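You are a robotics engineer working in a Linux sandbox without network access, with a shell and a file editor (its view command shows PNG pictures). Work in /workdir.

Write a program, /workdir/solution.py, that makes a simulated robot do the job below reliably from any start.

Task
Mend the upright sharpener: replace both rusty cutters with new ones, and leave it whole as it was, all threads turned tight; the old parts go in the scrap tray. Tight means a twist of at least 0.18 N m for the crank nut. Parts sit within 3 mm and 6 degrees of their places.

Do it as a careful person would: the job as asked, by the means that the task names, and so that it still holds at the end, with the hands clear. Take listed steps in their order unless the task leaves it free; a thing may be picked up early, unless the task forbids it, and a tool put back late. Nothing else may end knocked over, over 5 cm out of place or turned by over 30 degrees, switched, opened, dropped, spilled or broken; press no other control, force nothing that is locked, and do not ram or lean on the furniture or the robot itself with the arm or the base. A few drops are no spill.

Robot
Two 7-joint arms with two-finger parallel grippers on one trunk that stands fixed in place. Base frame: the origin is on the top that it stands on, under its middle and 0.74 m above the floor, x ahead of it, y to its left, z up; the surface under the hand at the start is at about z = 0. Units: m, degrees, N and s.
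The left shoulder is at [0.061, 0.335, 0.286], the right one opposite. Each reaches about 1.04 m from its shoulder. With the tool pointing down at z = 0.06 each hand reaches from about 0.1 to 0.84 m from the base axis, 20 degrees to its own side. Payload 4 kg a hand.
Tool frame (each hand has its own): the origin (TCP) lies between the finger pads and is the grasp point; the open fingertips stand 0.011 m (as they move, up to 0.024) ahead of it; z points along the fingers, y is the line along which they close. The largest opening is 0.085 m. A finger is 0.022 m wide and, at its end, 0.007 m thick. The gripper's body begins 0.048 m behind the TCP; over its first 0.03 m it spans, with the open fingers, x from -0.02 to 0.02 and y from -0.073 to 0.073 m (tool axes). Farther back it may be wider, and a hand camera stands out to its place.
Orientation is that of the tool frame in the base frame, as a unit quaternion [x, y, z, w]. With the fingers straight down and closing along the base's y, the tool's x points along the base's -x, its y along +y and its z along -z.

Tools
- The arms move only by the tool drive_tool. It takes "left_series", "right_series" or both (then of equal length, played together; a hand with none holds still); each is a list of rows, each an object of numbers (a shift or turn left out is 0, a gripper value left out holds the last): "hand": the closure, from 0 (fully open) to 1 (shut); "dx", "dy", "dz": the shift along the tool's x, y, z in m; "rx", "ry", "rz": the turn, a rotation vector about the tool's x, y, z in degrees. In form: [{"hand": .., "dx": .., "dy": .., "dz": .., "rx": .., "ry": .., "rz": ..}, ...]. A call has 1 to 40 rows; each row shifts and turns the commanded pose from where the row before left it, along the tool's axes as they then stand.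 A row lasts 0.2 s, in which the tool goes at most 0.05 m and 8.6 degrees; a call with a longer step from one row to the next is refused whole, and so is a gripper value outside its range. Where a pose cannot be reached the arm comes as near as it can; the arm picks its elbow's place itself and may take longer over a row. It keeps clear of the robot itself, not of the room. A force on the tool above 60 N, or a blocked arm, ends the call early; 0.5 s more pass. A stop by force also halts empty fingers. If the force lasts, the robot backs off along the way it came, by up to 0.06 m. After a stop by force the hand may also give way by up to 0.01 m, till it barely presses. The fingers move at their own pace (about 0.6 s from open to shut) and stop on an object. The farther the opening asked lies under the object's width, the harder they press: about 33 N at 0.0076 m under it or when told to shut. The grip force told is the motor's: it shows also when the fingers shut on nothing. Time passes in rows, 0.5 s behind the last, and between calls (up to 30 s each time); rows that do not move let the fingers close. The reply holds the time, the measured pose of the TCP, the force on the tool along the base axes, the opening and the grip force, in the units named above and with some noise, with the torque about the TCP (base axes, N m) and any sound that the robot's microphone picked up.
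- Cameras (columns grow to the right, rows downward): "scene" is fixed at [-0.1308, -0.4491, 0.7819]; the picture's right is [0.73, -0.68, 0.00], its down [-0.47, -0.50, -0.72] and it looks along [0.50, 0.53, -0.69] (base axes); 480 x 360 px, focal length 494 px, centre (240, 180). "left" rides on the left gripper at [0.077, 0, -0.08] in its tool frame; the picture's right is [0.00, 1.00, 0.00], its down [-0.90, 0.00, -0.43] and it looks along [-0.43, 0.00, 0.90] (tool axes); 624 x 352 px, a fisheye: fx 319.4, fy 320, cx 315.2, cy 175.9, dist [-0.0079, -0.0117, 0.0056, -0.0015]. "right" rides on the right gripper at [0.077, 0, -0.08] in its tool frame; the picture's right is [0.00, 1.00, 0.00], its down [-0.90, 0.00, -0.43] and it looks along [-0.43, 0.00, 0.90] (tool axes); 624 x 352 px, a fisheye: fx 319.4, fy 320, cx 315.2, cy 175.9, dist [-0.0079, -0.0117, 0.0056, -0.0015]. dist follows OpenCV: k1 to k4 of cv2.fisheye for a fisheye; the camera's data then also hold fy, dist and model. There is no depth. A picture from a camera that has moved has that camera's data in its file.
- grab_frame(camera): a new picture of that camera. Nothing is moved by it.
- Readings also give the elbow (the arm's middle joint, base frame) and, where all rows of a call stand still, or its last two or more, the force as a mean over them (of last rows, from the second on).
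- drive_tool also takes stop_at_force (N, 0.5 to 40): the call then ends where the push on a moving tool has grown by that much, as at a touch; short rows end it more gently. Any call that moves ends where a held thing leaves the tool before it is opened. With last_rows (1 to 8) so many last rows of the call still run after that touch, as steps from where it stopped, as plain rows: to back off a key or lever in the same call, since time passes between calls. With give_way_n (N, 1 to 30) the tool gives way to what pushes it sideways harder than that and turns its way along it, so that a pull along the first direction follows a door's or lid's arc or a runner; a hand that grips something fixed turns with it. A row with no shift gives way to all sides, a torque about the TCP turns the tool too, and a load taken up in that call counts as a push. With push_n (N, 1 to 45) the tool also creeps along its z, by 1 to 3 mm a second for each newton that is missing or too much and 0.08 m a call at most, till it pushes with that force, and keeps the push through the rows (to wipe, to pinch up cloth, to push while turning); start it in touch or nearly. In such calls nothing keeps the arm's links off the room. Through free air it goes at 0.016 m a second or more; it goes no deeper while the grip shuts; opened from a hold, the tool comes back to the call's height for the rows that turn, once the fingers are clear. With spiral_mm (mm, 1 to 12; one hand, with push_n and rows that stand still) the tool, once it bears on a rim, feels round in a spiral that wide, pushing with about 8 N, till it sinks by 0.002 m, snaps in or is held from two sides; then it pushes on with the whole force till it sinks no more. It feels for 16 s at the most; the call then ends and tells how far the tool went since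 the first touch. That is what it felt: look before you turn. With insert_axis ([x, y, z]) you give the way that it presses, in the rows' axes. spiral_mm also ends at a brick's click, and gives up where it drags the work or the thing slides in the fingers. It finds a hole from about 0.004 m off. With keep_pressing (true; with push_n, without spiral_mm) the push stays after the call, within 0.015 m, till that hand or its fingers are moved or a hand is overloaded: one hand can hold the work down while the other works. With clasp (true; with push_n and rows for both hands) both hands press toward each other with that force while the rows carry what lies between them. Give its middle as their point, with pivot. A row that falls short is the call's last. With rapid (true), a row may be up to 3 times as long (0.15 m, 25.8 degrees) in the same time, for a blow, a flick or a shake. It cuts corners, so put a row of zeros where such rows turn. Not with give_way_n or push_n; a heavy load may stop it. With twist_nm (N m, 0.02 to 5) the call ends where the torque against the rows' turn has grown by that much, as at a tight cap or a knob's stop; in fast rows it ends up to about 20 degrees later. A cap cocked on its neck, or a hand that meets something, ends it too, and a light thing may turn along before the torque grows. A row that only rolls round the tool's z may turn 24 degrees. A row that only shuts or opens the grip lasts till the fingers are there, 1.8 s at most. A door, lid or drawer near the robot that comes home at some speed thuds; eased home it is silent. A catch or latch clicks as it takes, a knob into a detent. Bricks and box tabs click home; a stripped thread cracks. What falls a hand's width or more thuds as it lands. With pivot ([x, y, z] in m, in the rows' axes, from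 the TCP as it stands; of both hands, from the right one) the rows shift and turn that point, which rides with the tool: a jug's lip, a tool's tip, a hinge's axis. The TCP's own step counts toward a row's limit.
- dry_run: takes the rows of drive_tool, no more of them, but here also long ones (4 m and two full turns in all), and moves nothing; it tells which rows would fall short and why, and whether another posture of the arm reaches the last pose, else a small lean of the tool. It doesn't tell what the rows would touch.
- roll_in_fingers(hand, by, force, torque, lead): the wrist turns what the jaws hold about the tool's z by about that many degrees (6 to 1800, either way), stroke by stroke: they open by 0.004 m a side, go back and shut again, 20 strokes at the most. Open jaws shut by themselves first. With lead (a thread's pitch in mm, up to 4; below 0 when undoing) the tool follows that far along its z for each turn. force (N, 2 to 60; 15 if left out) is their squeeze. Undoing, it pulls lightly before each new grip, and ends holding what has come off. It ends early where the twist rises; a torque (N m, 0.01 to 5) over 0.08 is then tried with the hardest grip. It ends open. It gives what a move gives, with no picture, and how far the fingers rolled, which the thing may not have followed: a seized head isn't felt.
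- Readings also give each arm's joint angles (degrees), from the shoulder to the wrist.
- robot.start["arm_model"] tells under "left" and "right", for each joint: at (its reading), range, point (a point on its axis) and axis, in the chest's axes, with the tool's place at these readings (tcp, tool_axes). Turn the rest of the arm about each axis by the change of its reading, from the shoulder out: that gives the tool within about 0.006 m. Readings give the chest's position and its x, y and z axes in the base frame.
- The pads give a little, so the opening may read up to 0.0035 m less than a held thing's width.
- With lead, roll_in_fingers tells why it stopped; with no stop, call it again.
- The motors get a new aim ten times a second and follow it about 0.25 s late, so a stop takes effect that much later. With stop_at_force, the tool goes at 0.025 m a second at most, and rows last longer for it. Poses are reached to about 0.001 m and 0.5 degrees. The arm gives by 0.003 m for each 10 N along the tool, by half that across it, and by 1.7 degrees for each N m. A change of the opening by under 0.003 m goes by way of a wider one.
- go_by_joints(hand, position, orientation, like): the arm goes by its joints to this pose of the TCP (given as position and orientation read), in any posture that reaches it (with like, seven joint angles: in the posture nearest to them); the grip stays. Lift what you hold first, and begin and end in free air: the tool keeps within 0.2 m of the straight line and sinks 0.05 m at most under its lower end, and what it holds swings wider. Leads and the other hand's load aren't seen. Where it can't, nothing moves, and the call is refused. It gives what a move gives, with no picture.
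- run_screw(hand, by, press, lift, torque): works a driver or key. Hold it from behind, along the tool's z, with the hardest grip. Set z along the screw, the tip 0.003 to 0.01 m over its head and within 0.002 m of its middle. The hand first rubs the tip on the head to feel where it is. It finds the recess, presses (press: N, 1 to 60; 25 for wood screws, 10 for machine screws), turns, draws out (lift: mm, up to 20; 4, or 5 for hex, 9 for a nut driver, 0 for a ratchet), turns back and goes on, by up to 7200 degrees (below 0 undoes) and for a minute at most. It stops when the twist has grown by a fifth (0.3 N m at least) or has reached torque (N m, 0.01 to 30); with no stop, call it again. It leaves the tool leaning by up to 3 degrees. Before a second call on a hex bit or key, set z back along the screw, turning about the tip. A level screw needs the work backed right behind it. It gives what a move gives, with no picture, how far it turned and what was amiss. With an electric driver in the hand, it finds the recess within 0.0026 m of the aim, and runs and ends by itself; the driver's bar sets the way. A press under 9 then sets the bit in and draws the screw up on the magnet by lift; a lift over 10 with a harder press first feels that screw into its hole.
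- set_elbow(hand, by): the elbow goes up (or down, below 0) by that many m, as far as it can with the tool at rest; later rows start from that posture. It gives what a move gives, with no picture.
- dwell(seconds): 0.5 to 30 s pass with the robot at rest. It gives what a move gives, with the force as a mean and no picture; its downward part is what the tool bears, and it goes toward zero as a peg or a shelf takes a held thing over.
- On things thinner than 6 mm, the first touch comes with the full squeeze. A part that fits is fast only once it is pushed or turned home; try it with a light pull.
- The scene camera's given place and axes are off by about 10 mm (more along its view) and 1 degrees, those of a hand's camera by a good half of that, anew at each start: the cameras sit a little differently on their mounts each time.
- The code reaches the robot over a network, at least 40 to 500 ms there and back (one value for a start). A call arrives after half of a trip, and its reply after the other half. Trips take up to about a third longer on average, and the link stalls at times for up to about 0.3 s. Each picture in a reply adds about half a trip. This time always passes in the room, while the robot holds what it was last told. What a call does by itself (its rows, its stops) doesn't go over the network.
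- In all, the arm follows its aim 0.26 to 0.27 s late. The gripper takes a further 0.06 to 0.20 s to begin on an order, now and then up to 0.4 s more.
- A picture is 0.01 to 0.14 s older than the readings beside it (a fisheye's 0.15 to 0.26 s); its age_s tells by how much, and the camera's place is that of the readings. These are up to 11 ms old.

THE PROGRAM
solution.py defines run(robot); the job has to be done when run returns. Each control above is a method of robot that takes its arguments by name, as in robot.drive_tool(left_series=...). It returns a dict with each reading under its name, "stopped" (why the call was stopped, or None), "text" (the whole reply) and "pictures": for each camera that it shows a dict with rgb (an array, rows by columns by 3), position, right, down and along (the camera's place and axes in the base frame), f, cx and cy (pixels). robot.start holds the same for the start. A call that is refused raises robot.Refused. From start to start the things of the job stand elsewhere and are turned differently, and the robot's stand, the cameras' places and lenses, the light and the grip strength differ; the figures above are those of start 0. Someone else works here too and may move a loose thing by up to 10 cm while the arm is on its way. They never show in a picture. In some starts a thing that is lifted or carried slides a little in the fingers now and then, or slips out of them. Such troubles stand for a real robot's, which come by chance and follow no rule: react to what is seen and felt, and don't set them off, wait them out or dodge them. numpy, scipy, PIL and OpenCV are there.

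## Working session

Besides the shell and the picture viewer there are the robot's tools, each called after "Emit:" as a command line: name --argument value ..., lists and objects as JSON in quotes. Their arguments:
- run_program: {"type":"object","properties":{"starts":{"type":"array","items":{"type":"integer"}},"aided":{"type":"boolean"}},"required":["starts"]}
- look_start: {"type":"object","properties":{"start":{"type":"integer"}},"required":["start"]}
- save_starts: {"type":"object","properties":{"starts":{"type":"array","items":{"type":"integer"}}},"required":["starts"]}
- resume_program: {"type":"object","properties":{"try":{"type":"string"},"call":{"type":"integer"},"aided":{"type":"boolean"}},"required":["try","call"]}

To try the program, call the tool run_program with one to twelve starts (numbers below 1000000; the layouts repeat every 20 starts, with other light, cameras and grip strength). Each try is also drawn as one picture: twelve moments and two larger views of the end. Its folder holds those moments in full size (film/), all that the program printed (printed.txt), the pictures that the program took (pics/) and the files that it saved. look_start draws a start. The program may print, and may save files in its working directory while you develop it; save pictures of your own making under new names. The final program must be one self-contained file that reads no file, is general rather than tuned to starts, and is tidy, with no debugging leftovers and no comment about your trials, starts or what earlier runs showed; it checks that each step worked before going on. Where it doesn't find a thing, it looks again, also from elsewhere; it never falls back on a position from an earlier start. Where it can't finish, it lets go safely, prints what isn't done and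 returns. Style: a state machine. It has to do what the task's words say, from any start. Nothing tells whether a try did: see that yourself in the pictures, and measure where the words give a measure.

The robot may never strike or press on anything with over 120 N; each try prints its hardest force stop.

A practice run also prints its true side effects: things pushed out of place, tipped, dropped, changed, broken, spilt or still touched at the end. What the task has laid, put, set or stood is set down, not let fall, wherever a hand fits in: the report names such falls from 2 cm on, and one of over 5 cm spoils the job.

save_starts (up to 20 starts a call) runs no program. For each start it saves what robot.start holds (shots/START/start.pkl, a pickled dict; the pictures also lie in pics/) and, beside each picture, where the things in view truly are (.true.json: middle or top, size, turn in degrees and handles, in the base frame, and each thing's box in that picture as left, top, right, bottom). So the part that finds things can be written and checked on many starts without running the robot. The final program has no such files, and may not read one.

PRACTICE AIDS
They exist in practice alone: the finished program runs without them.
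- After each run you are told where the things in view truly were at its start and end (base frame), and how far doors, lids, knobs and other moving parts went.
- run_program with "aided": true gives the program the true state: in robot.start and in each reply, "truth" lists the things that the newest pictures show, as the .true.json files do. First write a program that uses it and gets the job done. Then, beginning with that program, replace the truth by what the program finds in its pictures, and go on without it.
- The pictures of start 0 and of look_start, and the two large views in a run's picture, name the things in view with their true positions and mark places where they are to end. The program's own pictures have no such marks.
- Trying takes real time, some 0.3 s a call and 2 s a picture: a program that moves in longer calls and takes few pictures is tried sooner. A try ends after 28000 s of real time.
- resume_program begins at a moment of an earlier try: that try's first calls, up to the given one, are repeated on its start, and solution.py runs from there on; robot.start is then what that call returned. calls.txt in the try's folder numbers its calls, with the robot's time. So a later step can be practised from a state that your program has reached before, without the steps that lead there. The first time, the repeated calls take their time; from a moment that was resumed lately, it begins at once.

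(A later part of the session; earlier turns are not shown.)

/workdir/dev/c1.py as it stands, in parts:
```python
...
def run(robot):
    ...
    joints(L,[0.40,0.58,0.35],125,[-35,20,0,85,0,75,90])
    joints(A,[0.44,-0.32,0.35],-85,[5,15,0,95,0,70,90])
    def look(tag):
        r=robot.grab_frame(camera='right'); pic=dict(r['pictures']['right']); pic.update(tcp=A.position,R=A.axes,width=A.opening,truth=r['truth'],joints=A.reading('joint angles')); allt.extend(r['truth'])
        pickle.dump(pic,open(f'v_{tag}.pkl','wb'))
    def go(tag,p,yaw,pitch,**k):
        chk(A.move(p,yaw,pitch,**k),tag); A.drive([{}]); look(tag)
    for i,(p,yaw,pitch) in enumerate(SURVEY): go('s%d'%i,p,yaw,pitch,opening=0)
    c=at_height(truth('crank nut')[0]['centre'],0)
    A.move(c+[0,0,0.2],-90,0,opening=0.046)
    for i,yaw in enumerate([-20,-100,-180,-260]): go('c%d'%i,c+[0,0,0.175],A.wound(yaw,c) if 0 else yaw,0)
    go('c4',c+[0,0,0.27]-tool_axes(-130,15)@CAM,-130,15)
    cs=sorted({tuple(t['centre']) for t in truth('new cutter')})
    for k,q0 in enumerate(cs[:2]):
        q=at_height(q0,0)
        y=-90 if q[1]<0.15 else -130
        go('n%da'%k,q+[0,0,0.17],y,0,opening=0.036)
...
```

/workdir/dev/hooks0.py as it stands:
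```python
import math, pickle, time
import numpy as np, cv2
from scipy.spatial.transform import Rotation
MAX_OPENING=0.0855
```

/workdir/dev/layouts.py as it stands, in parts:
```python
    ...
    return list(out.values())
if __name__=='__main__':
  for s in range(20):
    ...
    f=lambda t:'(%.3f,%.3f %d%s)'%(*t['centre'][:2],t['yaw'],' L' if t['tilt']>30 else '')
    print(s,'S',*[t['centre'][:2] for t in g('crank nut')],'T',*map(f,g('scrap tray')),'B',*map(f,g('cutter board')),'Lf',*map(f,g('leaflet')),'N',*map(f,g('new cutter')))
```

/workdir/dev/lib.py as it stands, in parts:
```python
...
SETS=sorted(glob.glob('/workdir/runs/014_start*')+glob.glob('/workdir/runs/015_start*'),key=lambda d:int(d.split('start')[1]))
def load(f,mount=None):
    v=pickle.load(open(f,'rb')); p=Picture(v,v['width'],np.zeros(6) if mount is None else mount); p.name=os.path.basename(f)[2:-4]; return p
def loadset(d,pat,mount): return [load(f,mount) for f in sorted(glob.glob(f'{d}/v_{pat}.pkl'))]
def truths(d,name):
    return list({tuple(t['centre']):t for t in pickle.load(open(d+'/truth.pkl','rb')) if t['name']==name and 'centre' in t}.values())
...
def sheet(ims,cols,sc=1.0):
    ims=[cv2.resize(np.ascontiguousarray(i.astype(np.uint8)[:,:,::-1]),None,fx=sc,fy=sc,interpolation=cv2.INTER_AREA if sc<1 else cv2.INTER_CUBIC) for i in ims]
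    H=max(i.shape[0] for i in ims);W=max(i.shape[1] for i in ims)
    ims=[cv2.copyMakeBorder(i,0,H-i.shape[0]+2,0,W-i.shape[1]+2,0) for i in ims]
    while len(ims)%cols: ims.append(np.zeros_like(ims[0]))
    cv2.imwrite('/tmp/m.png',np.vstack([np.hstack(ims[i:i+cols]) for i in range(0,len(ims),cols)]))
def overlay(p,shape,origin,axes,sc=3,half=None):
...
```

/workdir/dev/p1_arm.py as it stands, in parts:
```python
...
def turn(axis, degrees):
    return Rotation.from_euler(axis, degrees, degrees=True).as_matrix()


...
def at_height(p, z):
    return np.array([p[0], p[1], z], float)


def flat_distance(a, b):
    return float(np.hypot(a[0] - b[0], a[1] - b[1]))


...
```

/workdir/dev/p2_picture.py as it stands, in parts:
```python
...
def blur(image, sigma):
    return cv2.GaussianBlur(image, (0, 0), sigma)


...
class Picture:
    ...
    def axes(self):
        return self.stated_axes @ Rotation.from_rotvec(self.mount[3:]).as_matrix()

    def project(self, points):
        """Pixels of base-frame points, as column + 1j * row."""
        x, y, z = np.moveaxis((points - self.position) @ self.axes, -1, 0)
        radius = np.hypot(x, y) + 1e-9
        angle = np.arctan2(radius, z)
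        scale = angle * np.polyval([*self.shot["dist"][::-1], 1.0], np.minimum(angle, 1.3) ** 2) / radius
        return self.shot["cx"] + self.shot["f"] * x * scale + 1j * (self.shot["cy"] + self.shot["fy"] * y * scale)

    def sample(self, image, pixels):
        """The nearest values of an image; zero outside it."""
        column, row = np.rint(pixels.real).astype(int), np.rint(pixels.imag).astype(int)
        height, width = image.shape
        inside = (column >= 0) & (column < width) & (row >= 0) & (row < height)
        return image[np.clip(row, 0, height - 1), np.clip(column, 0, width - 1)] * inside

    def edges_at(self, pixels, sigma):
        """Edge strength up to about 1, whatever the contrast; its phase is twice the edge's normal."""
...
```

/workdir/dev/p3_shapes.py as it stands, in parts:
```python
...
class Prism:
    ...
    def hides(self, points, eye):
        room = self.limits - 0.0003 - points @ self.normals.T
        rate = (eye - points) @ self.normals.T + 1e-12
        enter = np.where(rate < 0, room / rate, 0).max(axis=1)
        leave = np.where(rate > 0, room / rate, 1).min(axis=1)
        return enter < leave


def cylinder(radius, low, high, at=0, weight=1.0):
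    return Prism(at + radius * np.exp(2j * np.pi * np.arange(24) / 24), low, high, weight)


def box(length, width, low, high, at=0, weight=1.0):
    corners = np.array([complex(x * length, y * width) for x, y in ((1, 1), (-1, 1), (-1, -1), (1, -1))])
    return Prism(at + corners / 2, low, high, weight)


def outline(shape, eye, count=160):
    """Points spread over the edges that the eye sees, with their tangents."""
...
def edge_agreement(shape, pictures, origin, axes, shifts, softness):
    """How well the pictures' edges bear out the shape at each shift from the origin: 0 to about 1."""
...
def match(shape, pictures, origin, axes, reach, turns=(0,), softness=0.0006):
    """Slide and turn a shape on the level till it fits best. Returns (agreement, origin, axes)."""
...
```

View /tmp/m.png

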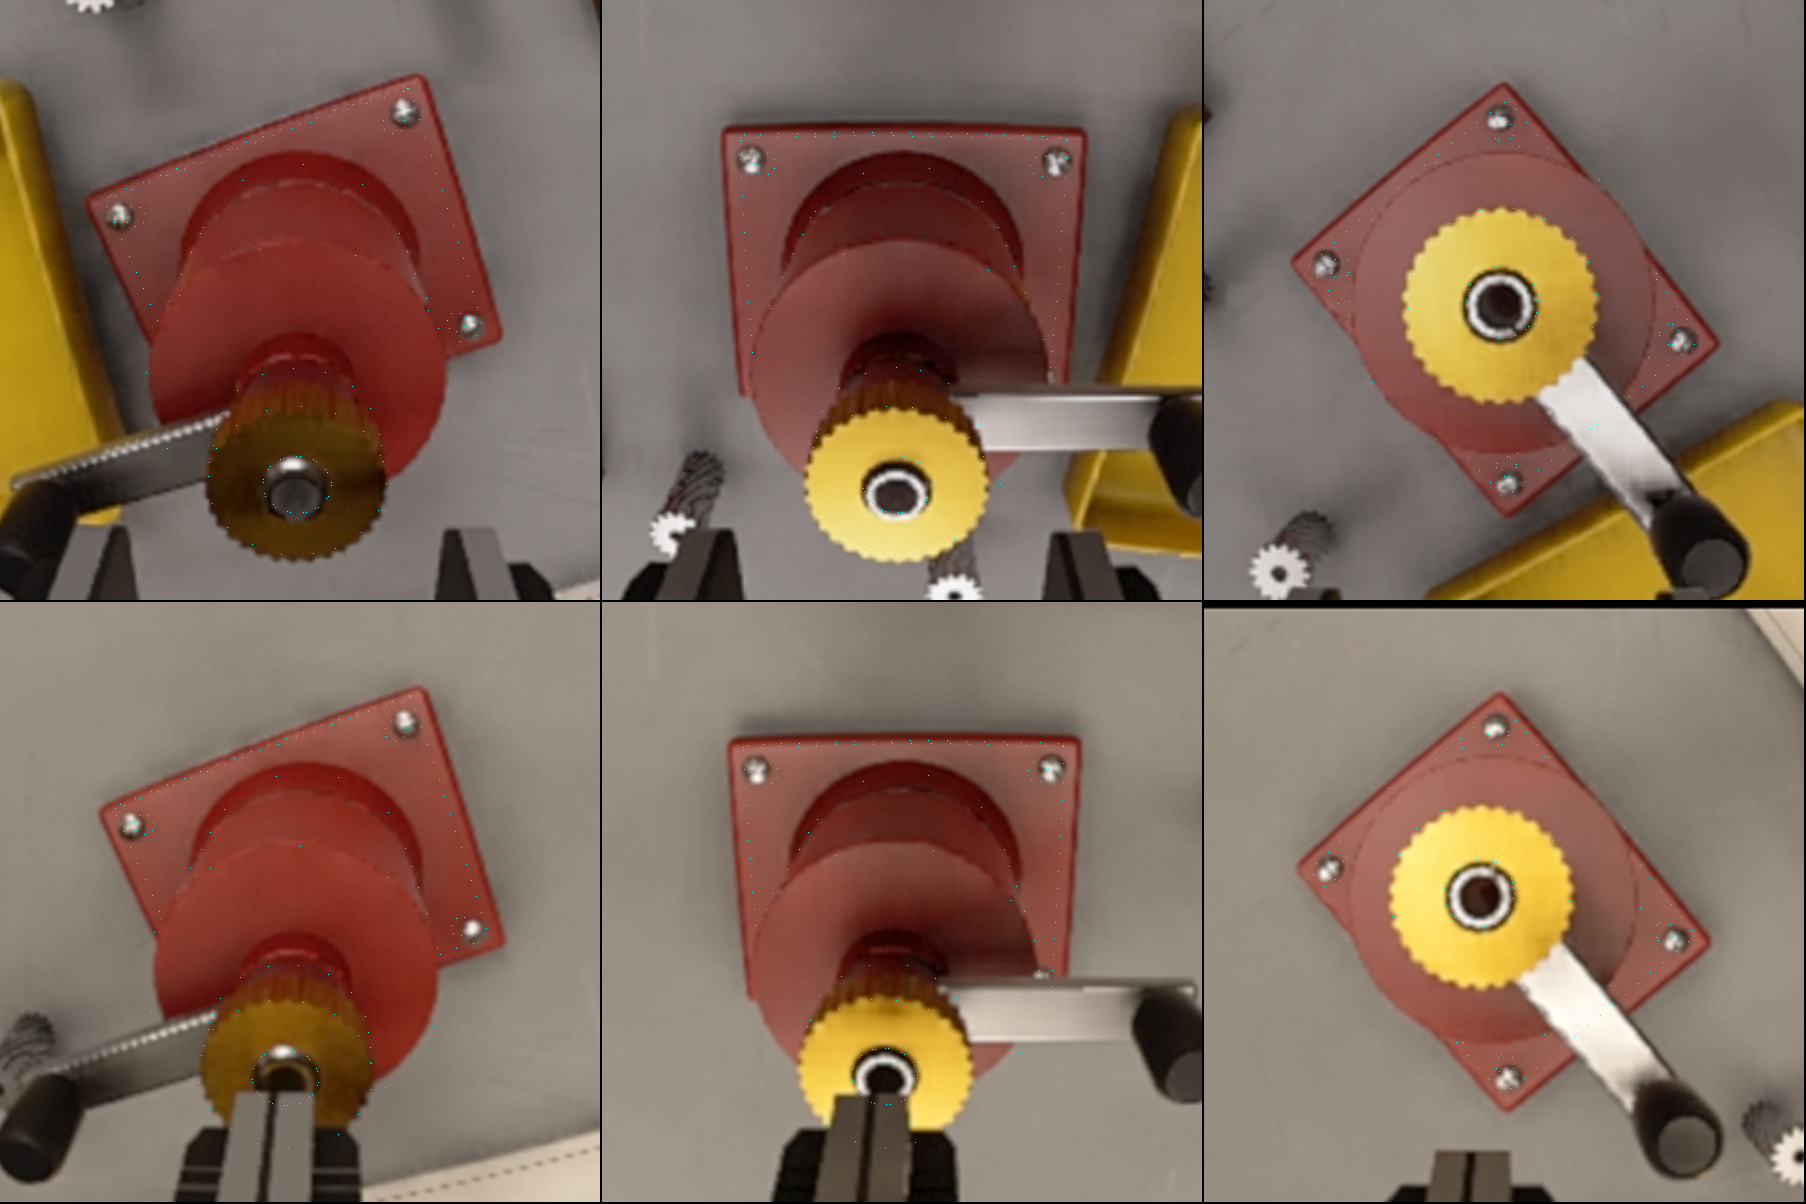

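```bash
cd /workdir && sed -i 's/^from scipy.spatial.transform import Rotation/from scipy.optimize import least_squares\nfrom scipy.spatial.transform import Rotation/' dev/hooks0.py && cat > /tmp/cal.py <<'E'
exec(open('/workdir/dev/lib.py').read())
I=np.eye(3)
def edge_targets(shape,picture,origin,axes,reach):
    points,tangents=outline(shape,axes.T@(picture.position-origin),400)
    placed=origin+points@axes.T
    pixels=picture.project(placed)
    normal=1j*np.exp(1j*np.angle(picture.project(placed+0.001*tangents@axes.T)-pixels))
    tried=pixels[:,None]+normal[:,None]*np.linspace(-reach,reach,41)
    strength=(picture.edges_at(tried,1.0)*normal[:,None].conj()**2).real
    best=strength.argmax(axis=1); rows=np.arange(len(best))
    good=(strength[rows,best]>0.4)&(best>0)&(best<40)&picture.sample(picture.visible,pixels)
    return points[good],tried[rows,best][good],normal[good]
def solve(m,pose,marks):
    def misses(x):
        m[:]=x[:6]; axes=turn('z',x[8])
        return np.concatenate([((p.project(at_height(x[6:8],0)+pts@axes.T)-px)*n.conj()).real for p,pts,px,n in marks]+[x[:6]*30])
    r=least_squares(misses,np.r_[m,pose],loss='cauchy' if len(marks[0][1])>2 else 'soft_l1',f_scale=0.7,x_scale=np.r_[np.full(8,0.001),0.2]); misses(r.x)
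    return r.x[6:],r.fun
def model(D):
    return ([box(D['px'],D['py'],D['p0'],D['pz'],weight=0.7),cylinder(33,D['pz'],D['sh'],weight=0.001)]+[cylinder(D['sr'],D['sz'],D['sz'],at=complex(a*D['sx'],b*D['sy'])) for a in (1,-1) for b in (1,-1)],
        [cylinder(D['nr'],116,D['nz'],weight=0.7),cylinder(D['hr'],D['nz'],D['nz'],weight=2)],[cylinder(D['br'],D['pz'],D['sh'],weight=0.3)])
def calibrate(P,m,c,D):
    PL,NU,BE=model(D); marks=[]
    for p in P:
        for sh,z in ((PL,0.01),(NU,0.131)):
            s,o,_=match(sh,[p],c,I,0.018,softness=0.0015)
            if s>0.2: marks.append((p,np.array([[0,0,z]]*2),np.repeat(p.project(o+[0,0,z]),2),np.array([1,1j])))
    pose,_=solve(m,np.r_[c[:2],0],marks)
    return refine(P,m,pose,D,(5,3,2))
def refine(P,m,pose,D,reaches):
    PL,NU,BE=model(D)
    for reach in reaches:
        marks=[(p,*edge_targets(PL+NU+BE,p,at_height(pose,0),turn('z',pose[2]),reach)) for p in P]
        pose,f=solve(m,pose,marks)
    return pose,f
if __name__=='__main__':
    D=dict(px=88,py=108,p0=0,pz=9,sh=90,sr=3.3,sz=10.5,sx=36,sy=46,nr=15.7,nz=131,hr=6,br=33)
    S=[]
    for d in SETS:
        m=np.zeros(6); c=at_height(truths(d,'crank nut')[0]['centre'],0); P=[p for p in loadset(d,'c*',m)+loadset(d,'s*',m) if flat_distance(p.position,c)<0.22]
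        pose,f=calibrate(P,m,c+[0.004,-0.003,0],D); S.append([d,m,c,P,pose,f])
    def report():
        for d,m,c,P,pose,f in S: print(d[-7:],len(P),len(f),np.round(m[:3]*1000,1),np.round(np.degrees(m[3:]),2),np.round((pose[:2]-c[:2])*1000,2),round(pose[2],2),np.round(np.percentile(np.abs(f),[50,90]),2))
    report()
    grp=dict(px=0,py=0,p0=0,pz=0,sh=2,sr=3,sz=3,sx=3,sy=3,nr=1,hr=1,br=2)
    for it in range(2):
        for k,g in grp.items():
            vals=D[k]+np.linspace(-1,1,9)*(3 if it==0 and k in('px','py','p0','pz','sh') else 0.8); sc=[]
            for v in vals:
                PL,NU,BE=model(dict(D,**{k:v})); sh=[PL[:2],NU,BE,PL[1:]][g]
                sc.append(np.mean([edge_agreement(sh,s[3][:5],at_height(s[4],0),turn('z',s[4][2]),np.zeros((1,3)),0.0005)[0] for s in S]))
            D[k]=round(float(vals[np.argmax(sc)]),2)
        for s in S: s[4],s[5]=refine(s[3],s[1],s[4],D,(2,2))
        print(D)
    report()
    pickle.dump({s[0]:(s[1],s[4]) for s in S},open('/workdir/dev/mounts.pkl','wb'))
E
time python3 /tmp/cal.py
```

```text
_start0 10 1654 [ 1.9 -3.9  8.5] [ 0.34  0.37 -0.18] [-0.16  0.33] -0.22 [0.74 1.64]
_start1 9 1487 [ 7.8  1.7 -0.5] [-0.02  0.75  0.37] [-0.19  0.52] -0.09 [0.69 1.63]
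_start6 8 1122 [ 0.6 -0.6  7.5] [-0.54 -0.35  0.11] [-0.81  0.16] -0.19 [0.65 1.6 ]
_start8 10 1468 [-0.5  0.6  5.4] [0.09 0.8  0.11] [-0.88 -0.22] -0.0 [0.68 1.63]
_start9 9 1148 [0.2 1.3 5.3] [-0.56 -0.5   0.35] [-0.06  0.23] 0.03 [0.57 1.65]
start10 10 1600 [0.5 4.1 2.7] [-0.34  0.52  0.2 ] [-1.04 -0.33] 0.72 [0.72 1.61]
start11 9 1308 [-4.3  0.1  7.6] [-1.24 -0.39  0.41] [0.35 0.27] -0.11 [0.56 1.62]
start12 10 1704 [  1.3  -0.3 -11.2] [-0.46  0.15 -0.41] [-1.62 -0.1 ] 0.03 [0.77 1.66]
start14 9 1567 [-2.4 -1.1  3.7] [-0.57  0.17 -0.31] [-0.41  0.19] 1.9 [0.71 1.65]
start15 9 1597 [ -2.3   2.3 -14.9] [-0.49  0.74  0.48] [-0.85 -0.07] 0.15 [0.73 1.67]
start17 10 1470 [6.8 1.3 5.1] [-0.44 -0.05  0.35] [0.83 0.35] 1.65 [0.66 1.67]
start19 10 1692 [ 1.6 -0.2 16.3] [-0.77  0.15  0.11] [-0.58 -0.28] 0.01 [0.78 1.7 ]
{'px': 89.5, 'py': 109.5, 'p0': 3.0, 'pz': 12.0, 'sh': 90.75, 'sr': 3.3, 'sz': 11.3, 'sx': 35.6, 'sy': 45.2, 'nr': 15.7, 'nz': 131, 'hr': 6.0, 'br': 32.8}
{'px': 90.3, 'py': 109.9, 'p0': 3.4, 'pz': 11.2, 'sh': 91.35, 'sr': 2.5, 'sz': 11.3, 'sx': 35.4, 'sy': 45.4, 'nr': 15.7, 'nz': 131, 'hr': 6.0, 'br': 32.8}
_start0 10 1769 [ 2.3 -4.1  7.8] [ 0.23  0.24 -0.21] [0.35 0.08] -0.23 [0.58 1.51]
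_start1 9 1628 [ 8.9  1.5 -1.2] [-0.1   0.52  0.34] [0.64 0.05] -0.2 [0.52 1.41]
_start6 8 1353 [ 0.3 -0.1  5.6] [-0.35 -0.12  0.09] [-0.54  0.15] -0.08 [0.51 1.31]
_start8 10 1690 [0.3 1.2 5.3] [0.26 0.6  0.06] [-0.51 -0.42] -0.08 [0.5 1.5]
_start9 9 1434 [-0.8  1.9  3.1] [-0.35 -0.12  0.39] [0.1  0.29] 0.18 [0.58 1.43]
start10 10 1827 [0.7 4.6 2. ] [-0.14  0.43  0.24] [-0.88 -0.29] -0.0 [0.54 1.39]
start11 9 1503 [-4.7  1.3  6.8] [-0.82 -0.19  0.39] [0.11 0.32] -0.17 [0.57 1.42]
start12 10 1848 [  2.   -1.  -11.1] [-0.6   0.05 -0.43] [-0.96 -0.23] 0.03 [0.59 1.52]
start14 9 1777 [-2.4 -1.2  3.7] [-0.66  0.18 -0.21] [-0.39  0.1 ] 0.1 [0.58 1.47]
start15 9 1789 [ -1.7   2.1 -15.5] [-0.55  0.59  0.5 ] [-0.24 -0.2 ] -0.08 [0.54 1.5 ]
start17 10 1673 [6.5 1.1 5. ] [-0.55  0.07  0.39] [0.79 0.29] -0.1 [0.49 1.52]
start19 10 1895 [ 1.8  0.1 15.3] [-0.64  0.09  0.07] [-0.32 -0.39] -0.08 [0.56 1.46]
real	0m53.893s
user	1m10.387s
sys	0m2.745s
```

```bash
cd /workdir && cat > /tmp/cal2.py <<'E'
exec(open('/workdir/dev/lib.py').read())
I=np.eye(3)
PLATE=[box(90,110,2,11),cylinder(33,11,91,weight=0.3)]
NUT=[cylinder(15.7,116,131,weight=0.5),cylinder(6,131,131,weight=2)]
HIDE=[cylinder(36,0,94),cylinder(19,94,134),box(24,62,100,136,at=-40j)]
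def screw(p,w):
    px=p.project(w); r=abs(p.project(w+0.0036*p.axes[:,0])-px)
    holes=getattr(p,'holes',None)
    if holes is None:
        c=blur(p.rgb,0.7); red=(c[...,0]-c[...,1])/(c[...,0]+c[...,1]+30); p.holes=red
    red=p.holes
    g=np.linspace(-1.8,1.8,19); o=(g[:,None]+1j*g)
    for i in range(6):
        q=px+o*r
        v=cv2.remap(red,q.real.astype(np.float32),q.imag.astype(np.float32),cv2.INTER_LINEAR)
        ring=(abs(o)>1.35)&(abs(o)<1.7)
        bg=np.median(v[ring]); lo=v[abs(o)<1.2].min()
        wgt=np.clip(((bg-v)/(bg-lo+1e-6)-0.25)/0.35,0,1)*(abs(o)<1.5)
        if wgt.sum()==0: return None
        px=(wgt*q).sum()/wgt.sum()
    ok=bg-lo>0.08 and wgt[ring].mean()<0.08 and p.sample(p.visible,px)
    return px if ok else None
Q=[(1,1),(1,-1),(-1,1),(-1,-1),(0,0)]
out={}
for d in SETS:
    m=np.zeros(6); c=at_height(truths(d,'crank nut')[0]['centre'],0); P=[p for p in loadset(d,'c*',m)+loadset(d,'s*',m) if flat_distance(p.position,c)<0.22]
    obs=[]
    for p in P:
        for sh,z,k in ((PLATE,0.01,5),(NUT,0.131,4)):
            s,o,_=match(sh,[p],c,I,0.018,softness=0.0012)
            if s>0.2: obs.append((p,k,p.project(o+[0,0,z])))
    def res(x,lens=0,free=0):
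        m[:]=x[:6]; r=[]
        for p,k,u in obs:
            q=(Q+[(0,0)])[k]
            w=np.array([x[6],x[7],0])+turn('z',x[8]*100)@[q[0]*(0.036+free*x[9]),q[1]*(0.046+free*x[10]),0.0115+free*x[11] if k!=4 else 0.131]; e=p.project(w); cc=complex(p.shot['cx'],p.shot['cy']); e=cc+(e-cc)*(1+x[12]*lens)-u; r+=[e.real,e.imag]
        return np.r_[r,x[8:]*1]
    r=least_squares(res,np.r_[np.zeros(6),c[:2],np.zeros(5)],loss='soft_l1',f_scale=0.5,x_scale=0.001); res(r.x)
    for it in range(2):
        obs=[]; c1=at_height(r.x[6:8],0)
        for p in P:
            for k,q in enumerate(Q[:4]):
                w=np.array([q[0]*0.036,q[1]*0.046,0.0115])
                if any(h.hides(w[None],p.position-c1)[0] for h in HIDE): continue
                u=screw(p,c1+w)
                if u is not None: obs.append((p,k,u))
            s3,o,_=match(NUT,[p],c1,I,0.003)
            if s3>0.25: obs.append((p,4,p.project(o+[0,0,0.131])))
        r=least_squares(res,r.x,loss='cauchy',f_scale=0.4,x_scale=0.001); res(r.x)
    out[d]=(m.copy(),np.r_[r.x[6:8],0])
    for lens,free in ((0,0),(0,1),(1,0)):
        r=least_squares(res,r.x,loss='cauchy',f_scale=0.4,x_scale=0.001,args=(lens,free))
        print(d[-7:],len(obs),sum(o[1]==4 for o in obs),np.round(r.x[:3]*1000,1),np.round(np.degrees(r.x[3:6]),2),np.round((r.x[6:8]-c[:2])*1000,2),np.round(r.x[8]*100,2),np.round(r.x[9:]*1000,1),'med',np.round(np.percentile(np.abs(r.fun),[50,90,100]),2))
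pickle.dump(out,open('/workdir/dev/mounts.pkl','wb'))
E
time python3 /tmp/cal2.py
```

```text
_start0 33 9 [ 2.4 -3.5  7.1] [ 0.49  0.24 -0.24] [0.15 0.04] -0.18 [0. 0. 0. 0.] med [0.23 0.73 1.99]
_start0 33 9 [ 2.5 -3.2  7.1] [ 0.58  0.21 -0.24] [0.17 0.02] -0.14 [ 0.3  0.1 -0.6  0. ] med [0.17 0.92 1.79]
_start0 33 9 [ 2.5 -3.2  8.9] [ 0.54  0.23 -0.26] [0.18 0.04] -0.13 [ 0.   0.   0.  -5.6] med [0.23 0.74 2.03]
_start1 32 9 [ 8.8  2.4 -2.1] [0.16 0.59 0.26] [0.43 0.11] -0.17 [0. 0. 0. 0.] med [0.17 0.58 1.13]
_start1 32 9 [ 8.8  2.5 -2.1] [0.23 0.58 0.27] [0.41 0.09] -0.16 [ 0.2  0.1 -0.6  0. ] med [0.18 0.46 1.36]
_start1 32 9 [ 8.8  2.3 -0.8] [0.14 0.59 0.27] [0.4 0.1] -0.17 [ 0.   0.   0.  -4.2] med [0.15 0.56 1.24]
_start6 28 8 [-0.4 -0.7  3.9] [-0.42  0.07  0.14] [-0.88  0.15] -0.15 [0. 0. 0. 0.] med [0.18 0.65 3.18]
_start6 28 8 [-0.5 -0.7  3.6] [-0.42  0.09  0.12] [-0.87  0.15] -0.12 [ 0.1  0.2 -0.4  0. ] med [0.15 0.79 3.36]
_start6 28 8 [-0.5 -0.4  6.4] [-0.37  0.1   0.12] [-0.91  0.14] -0.11 [ 0.  0.  0. -9.] med [0.17 0.79 2.69]
_start8 31 9 [-0.2  1.9  4.2] [ 0.54  0.76 -0.01] [-0.52 -0.42] -0.06 [0. 0. 0. 0.] med [0.21 0.78 1.28]
_start8 31 9 [-0.3  1.9  4.7] [ 0.6   0.75 -0.02] [-0.67 -0.36] -0.01 [ 0.2  0.  -0.9  0. ] med [0.18 0.91 1.75]
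_start8 31 9 [-0.3  1.8  4.9] [ 0.53  0.76 -0.02] [-0.56 -0.41] -0.05 [ 0.   0.   0.  -2.2] med [0.18 0.79 1.41]
_start9 30 7 [-1.   2.4  1.4] [-0.22 -0.07  0.45] [-0.12  0.34] -0.06 [0. 0. 0. 0.] med [0.17 0.53 1.29]
_start9 30 7 [-1.1  2.2  0.8] [-0.27 -0.05  0.45] [-0.13  0.34] -0.02 [ 0.3  0.1 -0.1  0. ] med [0.14 0.38 1.27]
_start9 30 7 [-1.1  2.5  2.8] [-0.22 -0.05  0.44] [-0.14  0.33] -0.04 [ 0.   0.   0.  -4.8] med [0.13 0.54 1.33]
start10 34 9 [1.2 5.3 1.1] [0.11 0.32 0.26] [-1.22 -0.3 ] -0.03 [0. 0. 0. 0.] med [0.15 0.7  1.95]
start10 34 9 [1.2 5.4 1. ] [0.14 0.32 0.27] [-1.23 -0.28] -0.01 [ 0.2  0.1 -0.3  0. ] med [0.17 0.63 1.89]
start10 34 9 [1.2 5.3 1.4] [0.1  0.32 0.26] [-1.22 -0.3 ] -0.03 [ 0.   0.   0.  -1.1] med [0.17 0.71 1.95]
start11 30 7 [-5.8  2.3  5.2] [-0.52  0.06  0.25] [-0.24  0.47] 0.03 [0. 0. 0. 0.] med [0.23 0.74 5.05]
start11 30 7 [-5.8  2.4  5. ] [-0.48  0.08  0.23] [-0.24  0.5 ] 0.04 [ 0.1  0.1 -0.2  0. ] med [0.24 0.68 5.14]
start11 30 7 [-6.3  2.3  8.8] [-0.53  0.19  0.24] [-0.25  0.4 ] 0.05 [  0.    0.    0.  -12.2] med [0.13 0.58 4.59]
start12 33 10 [  2.2  -0.3 -11.9] [-0.38  0.03 -0.42] [-1.14 -0.18] -0.06 [0. 0. 0. 0.] med [0.17 0.62 1.92]
start12 33 10 [  2.2  -0.2 -12.2] [-0.36  0.03 -0.42] [-1.11 -0.17] -0.06 [ 0.2  0.1 -0.   0. ] med [0.18 0.62 1.83]
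start12 33 10 [  2.2  -0.3 -11. ] [-0.39  0.03 -0.42] [-1.13 -0.19] -0.06 [ 0.  0.  0. -3.] med [0.15 0.62 1.95]
start14 31 9 [-2.4 -0.5  2.5] [-0.41  0.21 -0.33] [-0.55  0.18] 0.05 [0. 0. 0. 0.] med [0.2  0.79 4.18]
start14 31 9 [-2.3 -0.1  2.7] [-0.28  0.18 -0.31] [-0.56  0.13] 0.03 [ 0.3  0.2 -0.7  0. ] med [0.18 0.63 4.15]
start14 31 9 [-2.3 -0.5  3.1] [-0.41  0.2  -0.33] [-0.55  0.15] 0.06 [ 0.   0.   0.  -1.9] med [0.2 0.8 4.1]
start15 31 9 [ -1.9   2.8 -16.7] [-0.29  0.65  0.46] [-0.49 -0.22] -0.15 [0. 0. 0. 0.] med [0.13 0.68 2.34]
start15 31 9 [ -1.9   3.  -16.4] [-0.23  0.65  0.45] [-0.51 -0.21] -0.11 [ 0.2  0.  -0.5  0. ] med [0.13 0.55 2.41]
start15 31 9 [ -1.9   2.9 -16.2] [-0.29  0.65  0.46] [-0.49 -0.23] -0.14 [ 0.   0.   0.  -1.3] med [0.14 0.67 2.33]
start17 32 9 [5.7 2.1 3.7] [-0.24  0.28  0.35] [0.61 0.29] 0.0 [0. 0. 0. 0.] med [0.17 0.62 3.6 ]
start17 32 9 [5.6 2.4 3.8] [-0.15  0.29  0.34] [0.55 0.32] 0.05 [ 0.2  0.1 -0.7  0. ] med [0.19 0.57 3.74]
start17 32 9 [5.7 2.1 4.7] [-0.25  0.29  0.34] [0.61 0.27] 0.01 [ 0.   0.   0.  -3.7] med [0.18 0.6  3.44]
start19 33 10 [ 1.7  1.2 14.5] [-0.27  0.1   0.15] [-0.42 -0.27] -0.11 [0. 0. 0. 0.] med [0.22 0.94 5.82]
start19 33 10 [ 1.8  1.4 14.5] [-0.2   0.08  0.19] [-0.44 -0.3 ] -0.17 [ 0.2  0.1 -0.4  0. ] med [0.21 0.81 5.88]
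start19 33 10 [ 1.8  1.1 16.1] [-0.32  0.08  0.16] [-0.45 -0.36] -0.13 [ 0.   0.   0.  -5.4] med [0.22 0.86 5.4 ]
real	0m35.907s
user	0m48.397s
sys	0m0.328s
```

```bash
cd /workdir
cat > /tmp/t.py <<'E'
exec(open('/workdir/dev/lib.py').read())
I=np.eye(3); M=pickle.load(open('dev/mounts.pkl','rb'))
S=[]
for d in SETS:
    m,pose=M[d]; S.append((d,loadset(d,'c*',m),loadset(d,'s*',m),loadset(d,'n*',m),at_height(pose,0)))
def tune(D,fn,span=1.5,its=2):
    for it in range(its):
        for k in D:
            vals=D[k]+np.linspace(-1,1,9)*span/(1+it); sc=[fn(dict(D,**{k:v})) for v in vals]; D[k]=round(float(vals[np.argmax(sc)]),2)
        print(D,round(max(sc),3))
Z=np.zeros((1,3))
def crank(D): return [cylinder(11.5,0,14,weight=0.01),cylinder(16,14,29,weight=0.01),box(D['L']-8,D['w'],D['a0'],D['a1'],at=(D['L']+8)/2),cylinder(D['kr'],D['a1'],D['kz'],at=D['kx'])]
D=dict(L=63,w=12,a0=6,a1=10,kr=7.5,kz=31,kx=58)
f=lambda D:np.mean([edge_agreement(crank(D),s[1]+s[2],s[4]+[0,0,0.102],turn('z',-90),Z,0.0005)[0] for s in S[::2]])
tune(D,f,4,3)
ims=[overlay(S[k][1][i],crank(D),S[k][4]+[0,0,0.102],turn('z',-90),3,100) for k,i in ((0,0),(2,2),(4,4))]
def tray(D): return [box(D['L'],D['W'],D['h'],D['h']),box(D['l'],D['w'],D['h'],D['h']),box(D['L2'],D['W2'],0,D['h']-1,weight=0.5)]
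T=dict(L=150,W=110,l=144,w=104,h=30,L2=148,W2=108)
def ft(T):
    r=[]
    for s in S[::2]:
        t=truths(s[0],'scrap tray')[0]; r.append(edge_agreement(tray(T),s[2],at_height(t['centre'],0),turn('z',t['yaw']),Z,0.001)[0])
    return np.mean(r)
tune(T,ft,3)
for k,i in ((0,7),(2,6),(4,7)):
    t=truths(S[k][0],'scrap tray')[0]; ims.append(overlay(S[k][2][i],tray(T),at_height(t['centre'],0),turn('z',t['yaw']),2.5,120))
sheet(ims,3)
E
time python3 /tmp/t.py
```

```text
{'L': 60.0, 'w': 12.0, 'a0': 5.0, 'a1': 6.0, 'kr': 7.5, 'kz': 30.0, 'kx': 58.0} 0.488
{'L': 60.0, 'w': 12.5, 'a0': 5.5, 'a1': 5.5, 'kr': 7.5, 'kz': 30.0, 'kx': 58.0} 0.507
{'L': 59.67, 'w': 12.5, 'a0': 5.5, 'a1': 5.5, 'kr': 7.5, 'kz': 30.0, 'kx': 58.0} 0.508
{'L': 147.0, 'W': 107.0, 'l': 144.75, 'w': 104.75, 'h': 27.75, 'L2': 145.75, 'W2': 108.0} 0.555
{'L': 147.0, 'W': 107.0, 'l': 146.25, 'w': 106.25, 'h': 27.75, 'L2': 147.25, 'W2': 108.0} 0.581
real	0m55.922s
user	0m52.273s
sys	0m3.171s
```

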